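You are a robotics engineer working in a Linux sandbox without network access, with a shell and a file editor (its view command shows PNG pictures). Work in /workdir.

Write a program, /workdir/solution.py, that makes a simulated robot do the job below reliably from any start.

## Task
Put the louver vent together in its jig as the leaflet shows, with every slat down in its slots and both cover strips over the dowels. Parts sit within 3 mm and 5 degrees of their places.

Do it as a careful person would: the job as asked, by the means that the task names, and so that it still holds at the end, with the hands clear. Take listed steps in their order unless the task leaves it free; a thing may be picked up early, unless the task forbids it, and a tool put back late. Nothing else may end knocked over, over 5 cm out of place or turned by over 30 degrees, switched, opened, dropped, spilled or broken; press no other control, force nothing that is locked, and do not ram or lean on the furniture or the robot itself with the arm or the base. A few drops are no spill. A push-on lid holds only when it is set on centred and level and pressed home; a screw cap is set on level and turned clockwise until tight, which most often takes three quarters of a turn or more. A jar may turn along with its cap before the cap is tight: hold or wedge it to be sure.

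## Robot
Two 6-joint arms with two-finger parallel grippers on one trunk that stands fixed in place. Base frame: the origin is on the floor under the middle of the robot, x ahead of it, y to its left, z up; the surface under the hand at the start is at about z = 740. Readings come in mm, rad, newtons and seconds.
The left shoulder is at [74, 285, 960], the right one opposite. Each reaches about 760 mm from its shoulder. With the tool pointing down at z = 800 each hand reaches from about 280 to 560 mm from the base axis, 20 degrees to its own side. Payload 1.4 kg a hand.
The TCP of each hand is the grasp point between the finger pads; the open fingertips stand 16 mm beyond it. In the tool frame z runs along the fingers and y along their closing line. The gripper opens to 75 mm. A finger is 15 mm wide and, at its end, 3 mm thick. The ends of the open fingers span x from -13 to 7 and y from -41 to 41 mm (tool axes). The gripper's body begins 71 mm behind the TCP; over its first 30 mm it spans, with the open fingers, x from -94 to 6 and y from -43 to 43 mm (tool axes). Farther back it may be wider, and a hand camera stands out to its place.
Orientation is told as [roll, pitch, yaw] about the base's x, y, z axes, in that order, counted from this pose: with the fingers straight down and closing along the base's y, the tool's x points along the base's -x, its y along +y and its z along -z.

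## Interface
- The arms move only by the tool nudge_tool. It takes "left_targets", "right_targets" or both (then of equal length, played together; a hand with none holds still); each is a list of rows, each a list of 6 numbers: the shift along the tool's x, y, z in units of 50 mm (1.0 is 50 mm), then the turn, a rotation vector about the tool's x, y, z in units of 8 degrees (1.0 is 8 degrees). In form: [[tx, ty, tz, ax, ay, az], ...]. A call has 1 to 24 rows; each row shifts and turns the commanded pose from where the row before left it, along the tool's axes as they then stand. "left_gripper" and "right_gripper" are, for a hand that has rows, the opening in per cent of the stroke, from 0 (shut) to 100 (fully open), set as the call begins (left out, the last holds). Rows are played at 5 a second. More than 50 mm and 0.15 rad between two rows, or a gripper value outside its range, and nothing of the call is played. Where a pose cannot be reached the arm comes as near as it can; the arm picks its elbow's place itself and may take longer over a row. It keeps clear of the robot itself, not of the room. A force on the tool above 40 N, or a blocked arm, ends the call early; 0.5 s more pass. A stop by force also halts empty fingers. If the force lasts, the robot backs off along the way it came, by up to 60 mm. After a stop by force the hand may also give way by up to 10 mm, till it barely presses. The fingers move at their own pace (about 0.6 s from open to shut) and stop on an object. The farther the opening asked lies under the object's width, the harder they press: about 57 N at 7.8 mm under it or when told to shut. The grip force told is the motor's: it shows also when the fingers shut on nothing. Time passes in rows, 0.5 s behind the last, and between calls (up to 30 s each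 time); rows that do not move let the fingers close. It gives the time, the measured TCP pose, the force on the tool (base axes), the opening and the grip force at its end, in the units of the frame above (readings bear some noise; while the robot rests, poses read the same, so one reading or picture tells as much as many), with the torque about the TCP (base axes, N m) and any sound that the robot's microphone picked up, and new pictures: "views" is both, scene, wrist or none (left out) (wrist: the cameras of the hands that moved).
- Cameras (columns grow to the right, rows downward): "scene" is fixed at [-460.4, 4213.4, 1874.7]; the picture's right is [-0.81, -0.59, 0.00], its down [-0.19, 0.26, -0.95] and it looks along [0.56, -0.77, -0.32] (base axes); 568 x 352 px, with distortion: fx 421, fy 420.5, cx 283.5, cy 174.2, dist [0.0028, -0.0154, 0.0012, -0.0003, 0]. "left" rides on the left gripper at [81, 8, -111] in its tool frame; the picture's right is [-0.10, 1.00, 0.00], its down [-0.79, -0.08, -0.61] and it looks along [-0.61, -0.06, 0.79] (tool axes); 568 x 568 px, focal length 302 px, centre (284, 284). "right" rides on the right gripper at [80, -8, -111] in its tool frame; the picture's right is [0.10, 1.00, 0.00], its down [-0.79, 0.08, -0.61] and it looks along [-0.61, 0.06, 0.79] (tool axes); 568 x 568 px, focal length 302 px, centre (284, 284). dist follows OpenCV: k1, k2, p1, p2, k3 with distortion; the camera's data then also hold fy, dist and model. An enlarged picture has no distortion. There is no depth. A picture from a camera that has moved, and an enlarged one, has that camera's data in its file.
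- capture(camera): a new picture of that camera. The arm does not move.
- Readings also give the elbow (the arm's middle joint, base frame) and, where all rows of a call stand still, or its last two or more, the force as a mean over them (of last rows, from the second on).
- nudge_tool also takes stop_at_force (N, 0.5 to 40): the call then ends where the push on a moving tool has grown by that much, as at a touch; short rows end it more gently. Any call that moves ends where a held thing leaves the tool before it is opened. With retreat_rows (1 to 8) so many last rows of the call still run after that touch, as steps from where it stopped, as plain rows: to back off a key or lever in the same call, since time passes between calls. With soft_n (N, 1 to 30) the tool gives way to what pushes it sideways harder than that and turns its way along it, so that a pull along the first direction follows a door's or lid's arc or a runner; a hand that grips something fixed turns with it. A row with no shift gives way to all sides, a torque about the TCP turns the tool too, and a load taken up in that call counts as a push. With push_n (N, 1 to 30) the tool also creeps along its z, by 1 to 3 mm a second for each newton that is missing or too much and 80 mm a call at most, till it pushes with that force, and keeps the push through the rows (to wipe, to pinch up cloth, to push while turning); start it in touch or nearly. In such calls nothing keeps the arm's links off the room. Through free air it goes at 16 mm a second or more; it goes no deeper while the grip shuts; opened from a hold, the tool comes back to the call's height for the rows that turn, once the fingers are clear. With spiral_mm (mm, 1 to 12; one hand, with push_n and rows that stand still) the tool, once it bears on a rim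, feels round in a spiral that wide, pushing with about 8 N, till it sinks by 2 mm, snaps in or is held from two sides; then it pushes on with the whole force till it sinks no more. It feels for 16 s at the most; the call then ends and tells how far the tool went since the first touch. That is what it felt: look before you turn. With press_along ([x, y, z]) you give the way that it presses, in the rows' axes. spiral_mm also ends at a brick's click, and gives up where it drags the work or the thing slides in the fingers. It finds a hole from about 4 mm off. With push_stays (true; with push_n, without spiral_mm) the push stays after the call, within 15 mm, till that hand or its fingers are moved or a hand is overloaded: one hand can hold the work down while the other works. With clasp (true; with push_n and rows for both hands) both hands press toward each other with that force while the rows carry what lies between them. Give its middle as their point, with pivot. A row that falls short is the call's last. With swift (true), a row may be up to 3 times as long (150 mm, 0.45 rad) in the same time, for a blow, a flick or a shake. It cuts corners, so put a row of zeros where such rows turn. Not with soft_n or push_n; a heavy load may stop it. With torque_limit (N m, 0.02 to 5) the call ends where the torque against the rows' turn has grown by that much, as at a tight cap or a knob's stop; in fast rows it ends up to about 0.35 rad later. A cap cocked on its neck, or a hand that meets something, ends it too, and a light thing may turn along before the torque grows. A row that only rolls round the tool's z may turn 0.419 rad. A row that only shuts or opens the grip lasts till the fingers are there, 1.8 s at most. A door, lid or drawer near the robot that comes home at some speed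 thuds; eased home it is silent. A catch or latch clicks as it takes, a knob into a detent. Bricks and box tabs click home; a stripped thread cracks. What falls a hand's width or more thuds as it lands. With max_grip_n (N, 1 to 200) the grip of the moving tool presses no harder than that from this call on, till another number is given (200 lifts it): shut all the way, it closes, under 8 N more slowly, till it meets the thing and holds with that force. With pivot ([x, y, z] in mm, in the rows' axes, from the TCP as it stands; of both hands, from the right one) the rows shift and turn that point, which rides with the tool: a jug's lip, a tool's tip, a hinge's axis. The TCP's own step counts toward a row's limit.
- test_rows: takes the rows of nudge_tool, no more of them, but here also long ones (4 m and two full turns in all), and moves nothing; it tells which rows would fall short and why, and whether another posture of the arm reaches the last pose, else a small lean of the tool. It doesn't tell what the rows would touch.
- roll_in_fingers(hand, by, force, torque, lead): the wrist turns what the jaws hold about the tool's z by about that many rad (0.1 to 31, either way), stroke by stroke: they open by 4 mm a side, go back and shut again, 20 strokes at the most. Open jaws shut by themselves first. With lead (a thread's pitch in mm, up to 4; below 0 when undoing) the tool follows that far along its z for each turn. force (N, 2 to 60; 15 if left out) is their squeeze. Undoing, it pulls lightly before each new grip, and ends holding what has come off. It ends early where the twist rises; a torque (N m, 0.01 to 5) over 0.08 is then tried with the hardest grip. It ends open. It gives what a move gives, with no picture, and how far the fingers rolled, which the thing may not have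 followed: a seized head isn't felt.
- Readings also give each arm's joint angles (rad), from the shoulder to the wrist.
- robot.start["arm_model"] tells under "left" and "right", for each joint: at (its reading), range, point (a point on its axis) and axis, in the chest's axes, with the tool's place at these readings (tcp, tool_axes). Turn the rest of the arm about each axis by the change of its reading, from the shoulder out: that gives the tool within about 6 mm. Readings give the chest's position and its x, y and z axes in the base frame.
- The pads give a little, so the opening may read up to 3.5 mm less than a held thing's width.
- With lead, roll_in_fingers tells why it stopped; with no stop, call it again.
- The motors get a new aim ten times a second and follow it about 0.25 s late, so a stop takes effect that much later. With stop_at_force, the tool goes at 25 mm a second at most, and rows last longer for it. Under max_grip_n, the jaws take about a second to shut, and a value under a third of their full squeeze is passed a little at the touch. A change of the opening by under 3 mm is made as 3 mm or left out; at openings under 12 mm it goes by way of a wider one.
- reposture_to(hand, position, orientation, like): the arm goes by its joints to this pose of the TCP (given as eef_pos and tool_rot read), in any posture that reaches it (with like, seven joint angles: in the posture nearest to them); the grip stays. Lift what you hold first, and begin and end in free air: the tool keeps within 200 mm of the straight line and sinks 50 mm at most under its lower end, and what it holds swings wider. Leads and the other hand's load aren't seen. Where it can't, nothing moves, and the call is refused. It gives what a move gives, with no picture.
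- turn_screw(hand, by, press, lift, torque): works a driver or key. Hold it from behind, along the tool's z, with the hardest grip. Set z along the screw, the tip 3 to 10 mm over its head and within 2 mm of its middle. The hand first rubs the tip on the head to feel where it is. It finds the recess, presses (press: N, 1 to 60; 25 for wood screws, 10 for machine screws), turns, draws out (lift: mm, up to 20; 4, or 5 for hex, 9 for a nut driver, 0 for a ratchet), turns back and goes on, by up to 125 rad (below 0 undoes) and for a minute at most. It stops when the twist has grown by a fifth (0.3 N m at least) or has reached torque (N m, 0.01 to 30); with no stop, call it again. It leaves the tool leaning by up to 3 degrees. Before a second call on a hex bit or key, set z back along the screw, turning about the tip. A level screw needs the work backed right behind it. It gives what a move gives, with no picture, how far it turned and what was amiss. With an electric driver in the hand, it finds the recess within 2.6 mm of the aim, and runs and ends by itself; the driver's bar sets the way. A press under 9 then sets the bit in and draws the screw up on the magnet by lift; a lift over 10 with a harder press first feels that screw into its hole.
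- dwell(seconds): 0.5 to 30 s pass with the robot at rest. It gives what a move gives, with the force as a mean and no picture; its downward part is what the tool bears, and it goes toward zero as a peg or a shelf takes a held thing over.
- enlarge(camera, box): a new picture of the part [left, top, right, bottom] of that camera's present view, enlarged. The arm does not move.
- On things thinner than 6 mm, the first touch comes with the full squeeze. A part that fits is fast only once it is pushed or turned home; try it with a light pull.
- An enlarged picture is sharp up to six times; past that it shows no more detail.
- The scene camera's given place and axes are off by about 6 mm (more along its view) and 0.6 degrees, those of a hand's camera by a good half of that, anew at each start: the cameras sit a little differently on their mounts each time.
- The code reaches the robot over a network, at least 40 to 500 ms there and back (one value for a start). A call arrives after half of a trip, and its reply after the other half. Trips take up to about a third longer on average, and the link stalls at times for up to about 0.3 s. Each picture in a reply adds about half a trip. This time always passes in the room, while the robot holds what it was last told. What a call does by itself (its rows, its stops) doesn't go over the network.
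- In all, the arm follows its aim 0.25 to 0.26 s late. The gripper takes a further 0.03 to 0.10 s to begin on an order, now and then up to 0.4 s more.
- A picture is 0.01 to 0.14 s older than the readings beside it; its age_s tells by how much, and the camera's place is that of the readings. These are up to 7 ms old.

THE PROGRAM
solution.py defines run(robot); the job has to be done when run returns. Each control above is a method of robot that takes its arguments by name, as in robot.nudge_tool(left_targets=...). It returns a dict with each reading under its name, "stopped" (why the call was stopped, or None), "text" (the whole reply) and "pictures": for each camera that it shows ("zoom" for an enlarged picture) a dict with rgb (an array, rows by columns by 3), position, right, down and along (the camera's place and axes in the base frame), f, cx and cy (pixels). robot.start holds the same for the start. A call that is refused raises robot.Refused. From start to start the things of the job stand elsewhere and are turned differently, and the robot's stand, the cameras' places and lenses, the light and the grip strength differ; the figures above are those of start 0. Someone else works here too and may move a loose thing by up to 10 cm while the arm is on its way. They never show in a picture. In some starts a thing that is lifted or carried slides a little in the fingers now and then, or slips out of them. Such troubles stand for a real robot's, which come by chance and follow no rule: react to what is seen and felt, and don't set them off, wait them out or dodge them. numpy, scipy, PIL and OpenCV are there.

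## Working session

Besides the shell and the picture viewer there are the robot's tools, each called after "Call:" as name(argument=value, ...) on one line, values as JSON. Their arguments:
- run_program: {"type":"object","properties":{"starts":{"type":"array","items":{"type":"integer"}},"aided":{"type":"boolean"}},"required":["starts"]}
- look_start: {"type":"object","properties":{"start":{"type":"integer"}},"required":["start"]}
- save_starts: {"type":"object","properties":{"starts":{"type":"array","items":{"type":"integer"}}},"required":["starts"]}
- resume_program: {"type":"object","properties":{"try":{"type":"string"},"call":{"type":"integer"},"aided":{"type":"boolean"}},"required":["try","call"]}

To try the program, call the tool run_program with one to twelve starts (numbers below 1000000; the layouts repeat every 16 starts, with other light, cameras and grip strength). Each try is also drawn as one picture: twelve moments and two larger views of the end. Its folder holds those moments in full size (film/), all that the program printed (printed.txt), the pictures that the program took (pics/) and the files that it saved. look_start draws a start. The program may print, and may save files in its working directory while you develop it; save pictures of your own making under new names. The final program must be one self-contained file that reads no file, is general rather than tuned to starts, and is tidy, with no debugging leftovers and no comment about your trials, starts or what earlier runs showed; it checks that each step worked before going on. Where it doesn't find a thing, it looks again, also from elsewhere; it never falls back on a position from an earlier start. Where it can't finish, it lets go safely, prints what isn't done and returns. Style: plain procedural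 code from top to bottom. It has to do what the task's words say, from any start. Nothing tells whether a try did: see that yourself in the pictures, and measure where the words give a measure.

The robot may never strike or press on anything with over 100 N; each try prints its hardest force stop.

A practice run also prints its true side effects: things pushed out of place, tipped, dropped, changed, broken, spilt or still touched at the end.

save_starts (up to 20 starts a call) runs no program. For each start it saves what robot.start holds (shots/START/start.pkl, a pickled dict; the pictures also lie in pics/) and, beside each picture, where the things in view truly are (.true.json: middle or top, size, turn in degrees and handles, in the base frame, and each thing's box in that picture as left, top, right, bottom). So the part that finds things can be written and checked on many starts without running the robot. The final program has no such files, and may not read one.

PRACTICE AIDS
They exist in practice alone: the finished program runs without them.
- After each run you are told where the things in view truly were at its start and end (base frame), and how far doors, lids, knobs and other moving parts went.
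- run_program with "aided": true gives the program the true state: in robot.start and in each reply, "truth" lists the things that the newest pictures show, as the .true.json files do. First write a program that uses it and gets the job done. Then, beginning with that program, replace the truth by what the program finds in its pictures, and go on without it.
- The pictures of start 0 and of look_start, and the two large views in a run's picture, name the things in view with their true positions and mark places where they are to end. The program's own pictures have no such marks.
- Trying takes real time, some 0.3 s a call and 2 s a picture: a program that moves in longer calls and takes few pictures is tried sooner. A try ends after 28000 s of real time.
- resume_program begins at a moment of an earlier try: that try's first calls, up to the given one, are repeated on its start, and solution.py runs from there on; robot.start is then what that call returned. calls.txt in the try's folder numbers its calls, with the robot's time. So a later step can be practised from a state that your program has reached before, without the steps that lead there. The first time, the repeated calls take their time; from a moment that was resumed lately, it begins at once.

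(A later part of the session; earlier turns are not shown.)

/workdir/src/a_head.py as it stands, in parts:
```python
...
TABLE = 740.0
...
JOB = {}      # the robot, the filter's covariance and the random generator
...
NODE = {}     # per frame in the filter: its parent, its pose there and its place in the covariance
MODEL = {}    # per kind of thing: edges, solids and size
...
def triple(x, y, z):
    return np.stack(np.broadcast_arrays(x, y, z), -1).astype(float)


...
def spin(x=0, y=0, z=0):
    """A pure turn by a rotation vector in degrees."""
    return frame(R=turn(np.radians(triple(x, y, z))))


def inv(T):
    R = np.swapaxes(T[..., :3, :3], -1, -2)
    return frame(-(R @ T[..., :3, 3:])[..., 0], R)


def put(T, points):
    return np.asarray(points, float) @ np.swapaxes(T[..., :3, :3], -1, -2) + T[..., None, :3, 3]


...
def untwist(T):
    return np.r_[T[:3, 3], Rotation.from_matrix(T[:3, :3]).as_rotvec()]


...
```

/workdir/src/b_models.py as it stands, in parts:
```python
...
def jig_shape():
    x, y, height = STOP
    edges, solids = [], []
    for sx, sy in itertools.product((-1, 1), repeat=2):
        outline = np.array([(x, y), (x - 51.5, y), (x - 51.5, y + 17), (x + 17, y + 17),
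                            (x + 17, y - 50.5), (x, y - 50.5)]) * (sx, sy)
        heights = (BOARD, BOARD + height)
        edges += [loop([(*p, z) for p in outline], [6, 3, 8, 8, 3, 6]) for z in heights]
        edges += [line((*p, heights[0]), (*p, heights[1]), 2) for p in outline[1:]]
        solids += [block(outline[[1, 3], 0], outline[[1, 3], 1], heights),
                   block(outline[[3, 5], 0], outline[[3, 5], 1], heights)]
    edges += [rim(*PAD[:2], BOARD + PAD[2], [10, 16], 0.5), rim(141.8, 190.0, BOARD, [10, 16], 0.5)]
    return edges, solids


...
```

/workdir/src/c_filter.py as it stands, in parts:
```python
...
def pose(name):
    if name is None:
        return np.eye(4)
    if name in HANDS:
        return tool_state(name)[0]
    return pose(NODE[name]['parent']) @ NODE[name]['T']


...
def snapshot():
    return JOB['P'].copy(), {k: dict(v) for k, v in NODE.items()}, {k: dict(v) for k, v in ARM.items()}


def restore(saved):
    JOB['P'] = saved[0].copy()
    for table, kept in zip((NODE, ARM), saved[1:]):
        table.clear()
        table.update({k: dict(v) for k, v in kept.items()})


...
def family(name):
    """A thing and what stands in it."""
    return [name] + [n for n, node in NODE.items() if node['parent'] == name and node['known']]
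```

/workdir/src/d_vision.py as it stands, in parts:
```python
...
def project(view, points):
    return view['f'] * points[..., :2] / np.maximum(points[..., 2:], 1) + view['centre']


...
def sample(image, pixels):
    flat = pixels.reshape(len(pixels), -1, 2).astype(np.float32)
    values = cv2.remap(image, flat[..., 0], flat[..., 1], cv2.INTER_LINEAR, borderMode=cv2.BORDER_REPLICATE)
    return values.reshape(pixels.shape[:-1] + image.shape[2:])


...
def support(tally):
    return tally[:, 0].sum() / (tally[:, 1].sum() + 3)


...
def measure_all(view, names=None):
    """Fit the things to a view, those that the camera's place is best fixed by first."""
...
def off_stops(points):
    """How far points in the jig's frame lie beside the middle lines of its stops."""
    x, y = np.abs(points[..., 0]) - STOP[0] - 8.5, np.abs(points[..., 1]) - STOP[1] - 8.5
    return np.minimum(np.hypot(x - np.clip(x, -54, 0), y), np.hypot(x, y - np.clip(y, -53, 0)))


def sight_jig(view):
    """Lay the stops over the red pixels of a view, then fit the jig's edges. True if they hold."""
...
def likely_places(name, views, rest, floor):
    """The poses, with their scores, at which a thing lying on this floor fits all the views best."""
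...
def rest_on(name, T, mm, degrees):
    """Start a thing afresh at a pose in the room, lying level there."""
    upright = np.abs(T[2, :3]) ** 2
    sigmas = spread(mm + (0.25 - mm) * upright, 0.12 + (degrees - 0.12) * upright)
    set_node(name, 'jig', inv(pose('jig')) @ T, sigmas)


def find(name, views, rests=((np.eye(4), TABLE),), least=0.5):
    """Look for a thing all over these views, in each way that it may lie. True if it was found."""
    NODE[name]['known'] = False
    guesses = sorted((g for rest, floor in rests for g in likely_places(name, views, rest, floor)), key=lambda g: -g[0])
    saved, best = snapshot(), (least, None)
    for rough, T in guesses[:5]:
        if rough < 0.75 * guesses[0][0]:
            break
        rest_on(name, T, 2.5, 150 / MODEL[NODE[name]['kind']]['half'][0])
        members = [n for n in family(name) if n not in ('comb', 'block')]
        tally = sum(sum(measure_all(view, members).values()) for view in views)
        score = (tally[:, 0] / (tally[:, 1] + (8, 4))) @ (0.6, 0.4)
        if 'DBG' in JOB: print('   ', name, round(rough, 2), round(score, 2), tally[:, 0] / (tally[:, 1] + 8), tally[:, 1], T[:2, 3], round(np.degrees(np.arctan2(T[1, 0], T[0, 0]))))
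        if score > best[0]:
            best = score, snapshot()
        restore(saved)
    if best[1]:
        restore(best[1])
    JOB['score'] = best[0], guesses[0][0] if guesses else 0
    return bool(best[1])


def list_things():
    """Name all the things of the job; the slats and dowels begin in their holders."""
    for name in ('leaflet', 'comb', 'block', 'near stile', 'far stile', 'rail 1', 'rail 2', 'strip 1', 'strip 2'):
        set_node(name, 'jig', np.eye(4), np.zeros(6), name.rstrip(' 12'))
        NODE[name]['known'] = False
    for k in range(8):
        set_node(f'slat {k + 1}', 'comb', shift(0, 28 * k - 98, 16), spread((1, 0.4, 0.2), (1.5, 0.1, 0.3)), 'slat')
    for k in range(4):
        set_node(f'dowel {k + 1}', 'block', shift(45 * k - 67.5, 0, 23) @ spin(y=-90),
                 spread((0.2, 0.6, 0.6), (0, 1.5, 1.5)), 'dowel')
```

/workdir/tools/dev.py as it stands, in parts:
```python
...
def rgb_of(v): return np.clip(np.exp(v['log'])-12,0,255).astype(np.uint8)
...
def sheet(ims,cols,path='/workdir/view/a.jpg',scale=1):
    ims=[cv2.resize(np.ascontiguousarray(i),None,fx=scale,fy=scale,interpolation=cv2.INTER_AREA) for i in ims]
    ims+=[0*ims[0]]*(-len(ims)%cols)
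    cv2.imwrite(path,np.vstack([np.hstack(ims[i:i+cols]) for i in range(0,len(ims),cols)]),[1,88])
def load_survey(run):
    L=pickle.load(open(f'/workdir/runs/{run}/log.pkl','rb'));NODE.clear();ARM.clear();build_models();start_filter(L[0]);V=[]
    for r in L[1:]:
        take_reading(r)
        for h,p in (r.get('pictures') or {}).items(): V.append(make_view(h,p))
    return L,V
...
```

View /workdir/view/a.jpg

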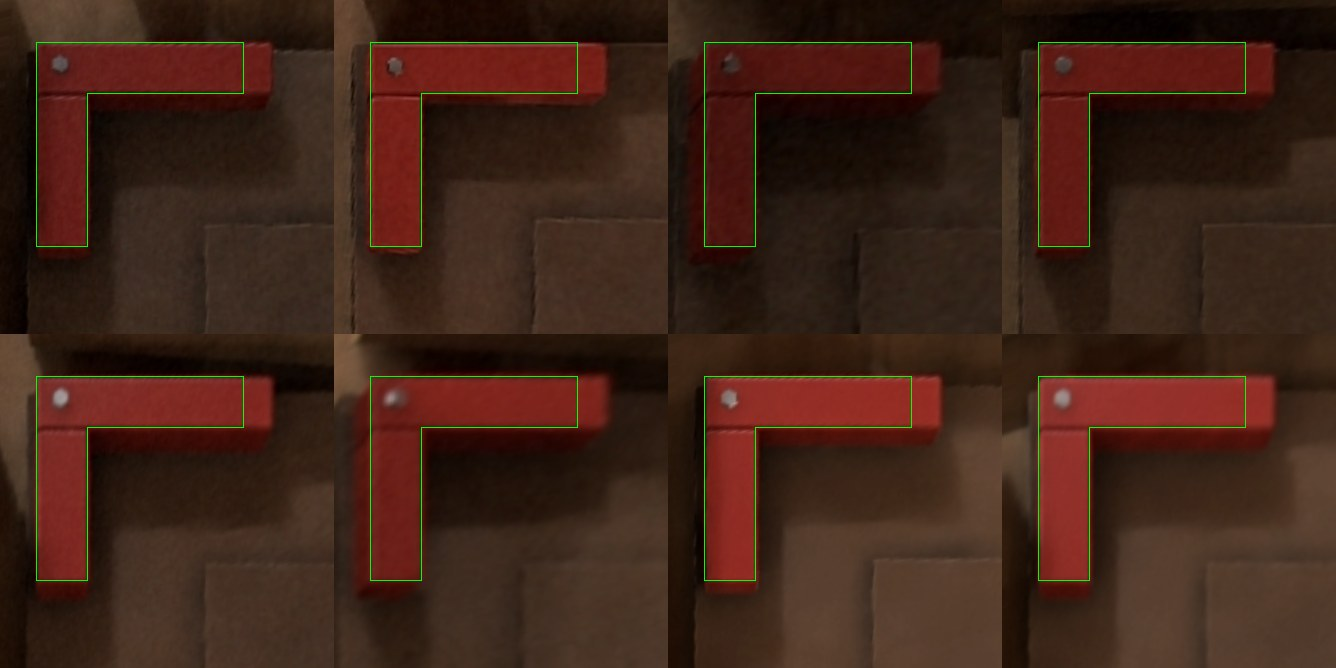

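```bash
cd /workdir; sed -i 's/(x - 51.5, y), (x - 51.5, y + 17)/(x - 60.5, y), (x - 60.5, y + 17)/' src/b_models.py; sed -i 's/np.hypot(x - np.clip(x, -54, 0), y)/np.hypot(x - np.clip(x, -63, 0), y)/' src/d_vision.py
python3 - <<'EOF'
s=open('src/d_vision.py').read()
i=s.index('def find(');j=s.index('def list_things')
s=s[:i]+'''def try_pose(name, T, views):
    """Set a thing at a pose and fit it to the views. Gives the tally of its edges."""
    rest_on(name, T, 2.5, 150 / MODEL[NODE[name]['kind']]['half'][0])
    members = [n for n in family(name) if n not in ('comb', 'block')]
    return sum(sum(measure_all(view, members).values()) for view in views)


def find(name, views, rests=((np.eye(4), TABLE),), least=0.45):
    """Look for a thing all over these views, in each way that it may lie. True if it was found."""
    NODE[name]['known'] = False
    guesses = sorted((g for rest, floor in rests for g in likely_places(name, views, rest, floor)), key=lambda g: -g[0])
    saved, best = snapshot(), (least, None)
    for rough, T in guesses[:5]:
        if rough > 0.75 * guesses[0][0]:
            tally = try_pose(name, T, views)
            score = (tally[:, 0] / (tally[:, 1] + (8, 4))) @ (0.6, 0.4)
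            if score > best[0]:
                best = score, snapshot()
            restore(saved)
    if best[1]:
        restore(best[1])
    JOB['score'] = best[0], guesses[0][0] if guesses else 0
    return bool(best[1])


def tell_stiles_apart(views):
    """The stiles are mirror images: try each at both places, both ways round."""
    names = ('near stile', 'far stile')
    places, saved, fits = [pose(name) for name in names], snapshot(), {}
    for name, k in itertools.product(names, (0, 1)):
        tries = []
        for T in (places[k], places[k] @ spin(z=180)):
            for other in names:
                NODE[other]['known'] = False
            tries.append((try_pose(name, T, views).sum(0) @ (1, -0.45), T))
            restore(saved)
        fits[name, k] = max(tries, key=lambda t: t[0])
    order = max(((0, 1), (1, 0)), key=lambda ks: sum(fits[key][0] for key in zip(names, ks)))
    JOB['fits'] = [round(f[0]) for f in fits.values()]
    for name in names:
        NODE[name]['known'] = False
    for key in zip(names, order):
        try_pose(key[0], fits[key][1], views)


'''+s[j:]
open('src/d_vision.py','w').write(s)
EOF
cat >> tools/dev.py <<'EOF'
def ortho(v,T,P):
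    return sample(rgb_of(v),project(v,put(inv(pose(v['hand']+' camera'))@T,P.reshape(-1,3))).reshape(P.shape[:2]+(2,)))[...,::-1].copy()
def full_survey(run):
    L,V=load_survey(run);sight_jig(V[0]);sight_jig(V[7])
    for v in V: measure_all(v)
    list_things();o=[]
    for n in ('comb','near stile','far stile','strip 1','strip 2','rail 1','rail 2','block','leaflet'):
        find(n,V,least=.3);o.append(JOB['score'][0])
        if n=='far stile': tell_stiles_apart(V)
    return L,V,np.array(o)
EOF
cat > /tmp/t3.py <<'EOF'
exec(open('/workdir/tools/dev.py').read())
ims=[]
for s in range(8,16):
    L,V,o=full_survey(f'008_start{s}');print(s,o,JOB['fits'],pose('jig')[:2,3],[round(np.degrees(untwist(pose(n))[5])) for n in ('near stile','far stile')],np.round([support(sum(measure_all(v).values())) for v in V],2))
    if s in (9,11):
        for n,k,side in (('near stile',3,1),('far stile',0,-1)):
            measure_all(V[k]);xs=np.arange(-175,175,.25)
            X,Z=np.meshgrid(xs,np.arange(24,-24,-.25))
            for P,sel,ax in ((triple(X,Z,19),2,1),(triple(X,19*side,Z),1,2)):
                im=(255*(ortho(V[k],pose(n),P)/255)**.7).astype(np.uint8);E=MODEL[n]['edges'];E=E[np.abs(E[:,sel]-P[0,0,sel])<.1]
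                for e in E: cv2.circle(im,(int((e[0]+175)*4),int((24-e[ax])*4)),1,(0,255,0),-1)
                if (sel==2)==(s==9) or s==11 and side==1: ims.append(im)
sheet(ims,1)
EOF
python3 /tmp/t3.py
```

```text
8 [0.83 0.67 0.69 0.82 0.8  0.74 0.75 0.64 0.65] [283, 303, 474, 245] [355.25  76.69] [-88, -6] [0.79 0.77 0.79 0.77 0.87 0.83 0.75 0.77 0.84 0.79 0.81 0.8  0.79]
9 [0.75 0.73 0.79 0.81 0.76 0.73 0.67 0.53 0.61] [400, 282, 219, 462] [404.61  29.44] [1, 2] [0.81 0.8  0.84 0.77 0.82 0.77 0.77 0.69 0.74 0.71 0.75 0.7  0.69]
10 [0.79 0.7  0.76 0.78 0.78 0.69 0.66 0.55 0.73] [311, 157, 254, 318] [507.84 129.42] [-2, 1] [0.81 0.79 0.82 0.76 0.8  0.67 0.77 0.72 0.71 0.69 0.73 0.74 0.74]
11 [0.86 0.74 0.77 0.83 0.75 0.86 0.7  0.67 0.62] [426, 264, 281, 446] [410.5   81.23] [3, 6] [0.81 0.79 0.82 0.75 0.78 0.74 0.74 0.79 0.84 0.82 0.84 0.84 0.84]
12 [0.85 0.61 0.71 0.75 0.68 0.87 0.78 0.6  0.74] [202, 149, 142, 277] [351.37 120.18] [-3, 0] [0.73 0.75 0.73 0.62 0.74 0.69 0.66 0.83 0.87 0.83 0.85 0.83 0.86]
13 [0.77 0.5  0.46 0.65 0.55 0.7  0.67 0.59 0.72] [51, 52, 189, 16] [502.79 125.64] [-2, -4] [0.69 0.69 0.6  0.54 0.63 0.52 0.56 0.72 0.74 0.69 0.73 0.74 0.76]
14 [0.81 0.71 0.75 0.78 0.72 0.78 0.76 0.6  0.72] [338, 204, 206, 359] [354.43  69.4 ] [-4, -1] [0.77 0.77 0.79 0.75 0.8  0.73 0.7  0.78 0.85 0.78 0.8  0.78 0.77]
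15 [0.71 0.55 0.65 0.66 0.62 0.67 0.66 0.61 0.68] [128, 72, 95, 180] [351.56 119.55] [1, -1] [0.69 0.69 0.68 0.6  0.71 0.62 0.62 0.69 0.8  0.71 0.65 0.7  0.73]
```

View /workdir/view/a.jpg

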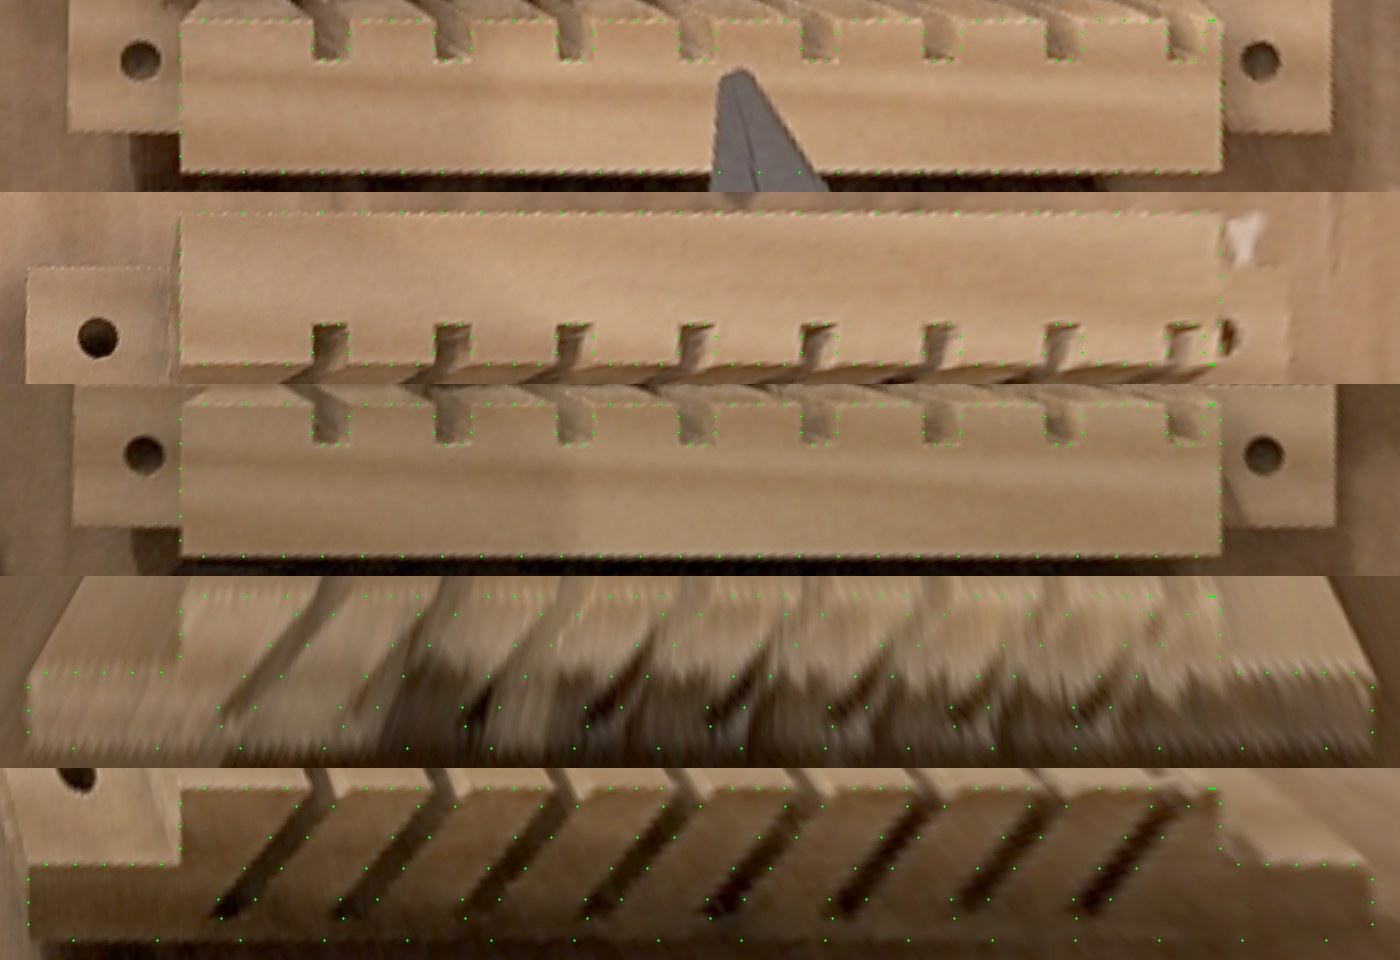

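```bash
cd /workdir; ls; ls src tools; cat src/a_head.py src/b_models.py
```

```text
pics
runs
shots
solution.py
src
start0
tools
view
src:
a_head.py
b_models.py
c_filter.py
d_vision.py

tools:
G.json
aik.py
base.py
cal1.py
cal2.pkl
cal2.py
cal3.py
dev.py
jigs.pkl
kin.py
mont.py
poses.pkl
vis.py
"""Put the louver vent together in its jig.

The hand cameras measure everything. Edge models of the parts are fitted to each picture, and one
Kalman filter holds the poses of the parts together with the errors of both arms. Grasps, views and
paths are chosen from the arm model. Lengths are in mm, poses are 4 x 4 matrices in the base frame.
"""
import itertools

import cv2
import numpy as np
from scipy.ndimage import gaussian_filter1d
from scipy.spatial import ConvexHull
from scipy.spatial.transform import Rotation

HANDS = ('left', 'right')
OTHER = {'left': 'right', 'right': 'left'}
TABLE = 740.0
STROKE = 75.0
UP = np.array([0.0, 0.0, 1.0])

JOB = {}      # the robot, the filter's covariance and the random generator
ARM = {}      # per hand: its build, its errors, its last reading and its command
NODE = {}     # per frame in the filter: its parent, its pose there and its place in the covariance
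MODEL = {}    # per kind of thing: edges, solids and size


# ---------------------------------------------------------------- poses

def unit(v):
    v = np.asarray(v, float)
    return v / np.maximum(np.linalg.norm(v, axis=-1, keepdims=True), 1e-12)


def turn(v):
    v = np.asarray(v, float)
    return Rotation.from_rotvec(v.reshape(-1, 3)).as_matrix().reshape(v.shape + (3,))


def frame(p=(0, 0, 0), R=np.eye(3)):
    p, R = np.asarray(p, float), np.asarray(R, float)
    T = np.zeros(np.broadcast_shapes(p.shape[:-1], R.shape[:-2]) + (4, 4))
    T[..., :3, :3], T[..., :3, 3], T[..., 3, 3] = R, p, 1
    return T


def triple(x, y, z):
    return np.stack(np.broadcast_arrays(x, y, z), -1).astype(float)


def shift(x=0, y=0, z=0):
    return frame(triple(x, y, z))


def spin(x=0, y=0, z=0):
    """A pure turn by a rotation vector in degrees."""
    return frame(R=turn(np.radians(triple(x, y, z))))


def inv(T):
    R = np.swapaxes(T[..., :3, :3], -1, -2)
    return frame(-(R @ T[..., :3, 3:])[..., 0], R)


def put(T, points):
    return np.asarray(points, float) @ np.swapaxes(T[..., :3, :3], -1, -2) + T[..., None, :3, 3]


def twist(d):
    return frame(d[..., :3], turn(d[..., 3:]))


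def untwist(T):
    return np.r_[T[:3, 3], Rotation.from_matrix(T[:3, :3]).as_rotvec()]


def adjoint(T):
    R = T[:3, :3]
    return np.block([[R, np.cross(T[:3, 3], R.T).T], [np.zeros((3, 3)), R]])


def gap(A, B):
    """Distance in mm and angle in degrees between two poses."""
    d = untwist(inv(A) @ B)
    return np.linalg.norm(d[:3]), np.degrees(np.linalg.norm(d[3:]))


def spread(mm, degrees):
    return np.r_[np.broadcast_to(mm, 3), np.radians(np.broadcast_to(degrees, 3))]


def grid(*axes):
    return [g.ravel() for g in np.meshgrid(*axes, indexing='ij')]


# ---------------------------------------------------------------- arm model

def learn_arm(start, hand):
    """Read the link lengths and joint ranges from the robot's own description."""
    told = start['arm_model'][hand]
    used = [0, 1, 3, 4, 5, 6]
    points = np.array(told['point'])[used] + start['chest position']
    axes = unit(np.array(told['axis'])[used])
    T = frame(np.add(told['tcp'], start['chest position']),
              Rotation.from_matrix(np.array(told['tool_axes']).T).as_matrix())
    wrist = points[5] + axes[5] * ((points[4] - points[5]) @ axes[5])
    arm = ARM[hand] = dict(
        base=points[0] * [1, 1, 0],
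        shoulder=(np.linalg.norm(points[1, :2] - points[0, :2]), points[1, 2]),
        links=np.linalg.norm(np.diff(np.vstack([points[1:4], wrist]), axis=0), axis=1),
        wrist=put(inv(T), [wrist])[0], errors=np.zeros(12), holds=None)
    at = angles(hand, T)[0]
    sign = np.sign((forward(hand, at)[2] * axes).sum(1))
    ends = at[:, None] + sign[:, None] * (np.array(told['range'])[used] - np.array(told['at'])[used, None])
    arm['low'], arm['high'] = ends.min(1), ends.max(1)


def angles(hand, T):
    """Joint angles for tool poses, and by how many mm the arm could still stretch."""
    arm = ARM[hand]
    upper, fore, last = arm['links']
    x, y, z = T[..., :3, 0], T[..., :3, 1], T[..., :3, 2]
    wrist = T[..., :3, 3] + T[..., :3, :3] @ arm['wrist'] - arm['base']
    out = unit(wrist * [1, 1, 0])
    side = np.cross(UP, out)
    lean = np.arcsin(np.clip((z * side).sum(-1), -1, 1))
    dip = np.pi / 2 - np.arctan2((z * out).sum(-1), -z[..., 2])
    r = (wrist * out).sum(-1) - arm['shoulder'][0] - last * np.cos(dip)
    h = wrist[..., 2] - arm['shoulder'][1] + last * np.sin(dip)
    span = np.hypot(r, h)
    bend = np.arccos(np.clip((span ** 2 - upper ** 2 - fore ** 2) / (2 * upper * fore), -1, 1))
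    lift = -np.arctan2(h, r) - np.arctan2(fore * np.sin(bend), upper + fore * np.cos(bend))
    roll = np.arctan2((x * side).sum(-1), (y * side).sum(-1))
    a = np.stack([np.arctan2(out[..., 1], out[..., 0]), lift, bend, dip - lift - bend, lean, roll], -1)
    return a, upper + fore - span


def forward(hand, a):
    """Tool pose, a point on each joint's axis and those axes, for joint angles."""
    arm = ARM[hand]
    out = triple(np.cos(a[..., 0]), np.sin(a[..., 0]), 0)
    side = np.cross(UP, out)
    points = [arm['base'] + 0 * out, arm['base'] + out * arm['shoulder'][0] + UP * arm['shoulder'][1]]
    for k, length in enumerate(arm['links']):
        dip = a[..., 1:k + 2].sum(-1, keepdims=True)
        link = out * np.cos(dip) - UP * np.sin(dip)
        points.append(points[-1] + length * link)
    lean, roll = a[..., 4:5], a[..., 5:6]
    z = link * np.cos(lean) + side * np.sin(lean)
    across = side * np.cos(lean) - link * np.sin(lean)
    y = across * np.cos(roll) - np.cross(across, z) * np.sin(roll)
    R = np.stack([np.cross(y, z), y, z], -1)
    axes = np.stack([UP + 0 * out, side, side, side, np.cross(link, side), z], -2)
    return frame(points[-1] - R @ arm['wrist'], R), np.stack(points + points[-1:], -2), axes


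def weight_torques(hand, a):
    """Rough torque of the arm's own weight on each joint, in N m."""
    T, points, axes = forward(hand, a)
    centres = [(points[..., k, :] + points[..., k + 1, :]) / 2 for k in (1, 2, 3, 4)]
    centres.append(put(T, [(-25, 0, -85)])[..., 0, :])
    torques = np.zeros(a.shape)
    for k, (centre, kg) in enumerate(zip(centres, (1.3, 1.0, 0.45, 0.4, 0.75))):
        moment = np.cross(centre[..., None, :] - points, -UP * kg * 0.00981)
        torques[..., :k + 2] += (moment * axes).sum(-1)[..., :k + 2]
    return torques


def joint_errors(hand, a):
    errors = ARM[hand]['errors']
    return errors[:6] + errors[6:] * weight_torques(hand, a)


def true_pose(hand, a):
    """Where the tool truly is when the joints read a; also the joints' points and axes."""
    base = NODE[hand + ' base']['T']
    T, points, axes = forward(hand, a + joint_errors(hand, a))
    return base @ T @ NODE[hand + ' play']['T'], put(base, points), axes @ base[:3, :3].T


def solve(hand, T):
    """The joint readings that truly put the tool at T, and the room left to the arm's limits."""
    arm = ARM[hand]
    a, stretch = angles(hand, inv(NODE[hand + ' base']['T']) @ T @ inv(NODE[hand + ' play']['T']))
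    a = a - joint_errors(hand, a)
    upper, fore = arm['links'][:2]
    span = np.sqrt(upper ** 2 + fore ** 2 + 2 * upper * fore * np.cos(np.maximum(a[..., 2], 0)))
    limits = 100 * np.minimum(a - arm['low'], arm['high'] - a)[..., [0, 1, 3, 4, 5]].min(-1) - 6
    folded = 100 * (arm['high'][2] - a[..., 2]) - 10
    return a, np.minimum(np.minimum(stretch, upper + fore - span) - 5, np.minimum(limits, folded))


# ---------------------------------------------------------------- shapes of the things
# A part's frame lies in its middle, x along it and z up as it sits in the vent. The jig's frame
# lies on the table, x away from the robot and y to the left.

BOARD = 12.6                   # the jig's floor over the table
STOP = (121.0, 169.0, 12.8)    # inner faces of the red stops, and their height
PAD = (81.0, 129.0, 3.0)       # the raised middle of the jig
HOLE = (101.0, 149.0)          # the dowels' places
SLANT = 40.0                   # of the slots from upright, in degrees
SLOT_TOPS = -92.3 + 30.54 * np.arange(8)
SLOT_WIDTH = 9.2               # along the stile
SLOT_FLOOR = -13.6
# Sections of a finger: height in the tool frame, its back edge and its thickness.
FINGER = np.array([(16, -9, 3), (8, -17, 4.5), (0, -25, 6), (-10, -36, 9), (-20, -47, 13),
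                   (-32, -60, 19), (-44, -73, 25), (-57, -94, 28)], float)
FINGER_FRONT = 7.0


def hull(points):
    planes = ConvexHull(np.array(points, float)).equations
    return planes[np.unique(np.round(planes, 4), axis=0, return_index=True)[1]]


def corners(half):
    return np.array(list(itertools.product((-1, 1), repeat=3))) * half


def block(xs, ys, zs):
    return hull(list(itertools.product(xs, ys, zs)))


def line(a, b, n, weight=1.0):
    """Edge samples: rows of place, direction and weight."""
    a, b = np.array(a, float), np.array(b, float)
    inset = 1 / max(np.linalg.norm(b - a), 4)
    t = inset + (1 - 2 * inset) * (np.arange(n) + 0.5) / n
    return np.c_[a + t[:, None] * (b - a), np.tile(unit(b - a), (n, 1)), np.full(n, weight)]


def loop(points, counts, weight=1.0):
    return np.vstack([line(points[k], points[(k + 1) % len(points)], n, weight)
                      for k, n in enumerate(counts) if n])


def rim(x, y, z, counts, weight=1.0):
    return loop([(x, y, z), (-x, y, z), (-x, -y, z), (x, -y, z)], counts * 2, weight)


def ring(x, z, radius):
    t = np.arange(12) * np.pi / 6
    return np.c_[triple(x + radius * np.cos(t), radius * np.sin(t), z), triple(-np.sin(t), np.cos(t), 0), 1 + 0 * t]


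def bar(half, along, across):
    x, y, z = half
    edges = [rim(x, y, h, [along, across]) for h in (z, -z)]
    edges += [line((a, b, -z), (a, b, z), max(2, int(z / 3))) for a in (-x, x) for b in (-y, y)]
    return edges, [block((-x, x), (-y, y), (-z, z))]


def jig_shape():
    x, y, height = STOP
    edges, solids = [], []
    for sx, sy in itertools.product((-1, 1), repeat=2):
        outline = np.array([(x, y), (x - 60.5, y), (x - 60.5, y + 17), (x + 17, y + 17),
                            (x + 17, y - 50.5), (x, y - 50.5)]) * (sx, sy)
        heights = (BOARD, BOARD + height)
        edges += [loop([(*p, z) for p in outline], [6, 3, 8, 8, 3, 6]) for z in heights]
        edges += [line((*p, heights[0]), (*p, heights[1]), 2) for p in outline[1:]]
        solids += [block(outline[[1, 3], 0], outline[[1, 3], 1], heights),
                   block(outline[[3, 5], 0], outline[[3, 5], 1], heights)]
    edges += [rim(*PAD[:2], BOARD + PAD[2], [10, 16], 0.5), rim(141.8, 190.0, BOARD, [10, 16], 0.5)]
    return edges, solids


def stile_shape(side):
    """The slots open toward side * y and their tops lean toward +x."""
    out, face, back = -19 * side, 19 * side, 9 * side
    lean = (19 - SLOT_FLOOR) * np.tan(np.radians(SLANT))
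    edges = [line((-130, out, 19), (130, out, 19), 26)]
    edges += [line((-168, y, -19), (168, y, -19), 16, 0.5) for y in (out, face)]
    solids = [block((-168, 168), (out, back), (-19, 0)), block((-130, 130), (out, back), (-19, 19)),
              block((-168, 168), (out, face), (-19, SLOT_FLOOR))]
    for s in (-1, 1):
        edges += [line((130 * s, out, 19), (130 * s, face, 19), 6), ring(HOLE[1] * s, 0, 5),
                  loop([(130 * s, out, 0), (168 * s, out, 0), (168 * s, face, 0), (130 * s, face, 0)], [5, 6, 5, 0])]
        for y in (out, face):
            edges += [line((130 * s, y, 0), (130 * s, y, 19), 3), line((168 * s, y, -19), (168 * s, y, 0), 3)]
        solids.append(block((130 * s, 168 * s), (out, face), (-19, 0)))
    for a, b in zip(SLOT_TOPS - SLOT_WIDTH / 2, SLOT_TOPS + SLOT_WIDTH / 2):
        edges += [loop([(a, face, 19), (a, back, 19), (b, back, 19), (b, face, 19)], [2, 2, 2, 0]),
                  loop([(a, face, 19), (a - lean, face, SLOT_FLOOR), (b - lean, face, SLOT_FLOOR), (b, face, 19)],
                       [4, 1, 4, 0])]
    for a, b in zip(np.r_[-130, SLOT_TOPS + SLOT_WIDTH / 2], np.r_[SLOT_TOPS - SLOT_WIDTH / 2, 130]):
        edges.append(line((a, face, 19), (b, face, 19), 3))
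        section = [(x, 19) for x in (a, b)] + [(x - lean * (abs(x) < 130), SLOT_FLOOR) for x in (a, b)]
        solids.append(hull([(x, y, z) for x, z in section for y in (back, face)]))
    return edges, solids


def rail_shape():
    edges = [rim(120, 19, 19, [24, 6])]
    for s in (-1, 1):
        edges += [ring(HOLE[0] * s, 19, 5), line((-81.7, 19 * s, -19), (81.7, 19 * s, -19), 10, 0.5),
                  loop([(81.7 * s, -19, 0), (120 * s, -19, 0), (120 * s, 19, 0), (81.7 * s, 19, 0)], [4, 4, 4, 0])]
        for y in (-19, 19):
            edges += [line((81.7 * s, y, 0), (81.7 * s, y, -19), 3), line((120 * s, y, 19), (120 * s, y, 0), 3)]
    return edges, [block((-120, 120), (-19, 19), (0, 19)), block((-81.7, 81.7), (-19, 19), (-19, 19))]


def dowel_shape():
    """Its outline as seen from +z; the model is turned about x to face each camera."""
    edges = [line((-27, y, 0), (27, y, 0), 14) for y in (-5, 5)]
    return edges, [block((-29, 29), (-3.5, 3.5), (-3.5, 3.5))]


def leaflet_shape():
    foot, top = [(x, y, -132.5) for x in (-210, 210) for y in (-96.5, 96.5)], [(-210, 0, 132.5), (210, 0, 132.5)]
    edges = [line(foot[k], foot[k + 2], 40) for k in (0, 1)]
    edges += [line(p, top[k // 2], 24) for k, p in enumerate(foot)]
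    return edges, [hull(foot + top)]


def finger_points(side):
    return np.array([(x, side * y, z) for z, back, thick in FINGER for x in (back, FINGER_FRONT) for y in (0, thick)])


def finger_shape(side):
    edges = [line((FINGER_FRONT, side * a[2], a[0]), (FINGER_FRONT, side * b[2], b[0]), 4)
             for a, b in zip(FINGER[:5], FINGER[1:6])]
    return edges, [hull(finger_points(side))]


def build_models():
    strip = bar((168, 17, 6), 28, 5)
    strip[0].extend(ring(HOLE[1] * s, 6, 5.6) for s in (-1, 1))
    palm = [block((-94, 8), (-62, 62), (-101, -55)), block((-90, 2), (-46, 46), (-215, -100))]
    shapes = {
        'jig': (jig_shape(), (142, 190, BOARD)),
        'near stile': (stile_shape(1), (168, 19, 19)),
        'far stile': (stile_shape(-1), (168, 19, 19)),
        'rail': (rail_shape(), (120, 19, 19)),
        'strip': (strip, (168, 17, 6)),
        'slat': (bar((91.5, 3, 18), 18, 2), (91.5, 3, 18)),
        'dowel': (dowel_shape(), (29, 5, 5)),
        'comb': (bar((70, 112, 10), 6, 8), (70, 112, 10)),
        'block': (bar((90, 19, 11), 16, 4), (90, 19, 11)),
        'leaflet': (leaflet_shape(), (210, 96.5, 132.5)),
        'finger+': (finger_shape(1), (94, 28, 57)),
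        'finger-': (finger_shape(-1), (94, 28, 57)),
        'palm': (([np.zeros((0, 7))], palm), (94, 62, 215)),
    }
    for kind, ((edges, solids), half) in shapes.items():
        most = max(len(s) for s in solids)
        padded = [np.pad(s, ((0, most - len(s)), (0, 0)), 'edge') for s in solids]
        MODEL[kind] = dict(edges=np.vstack(edges), solids=np.array(padded), half=np.array(half, float))
```

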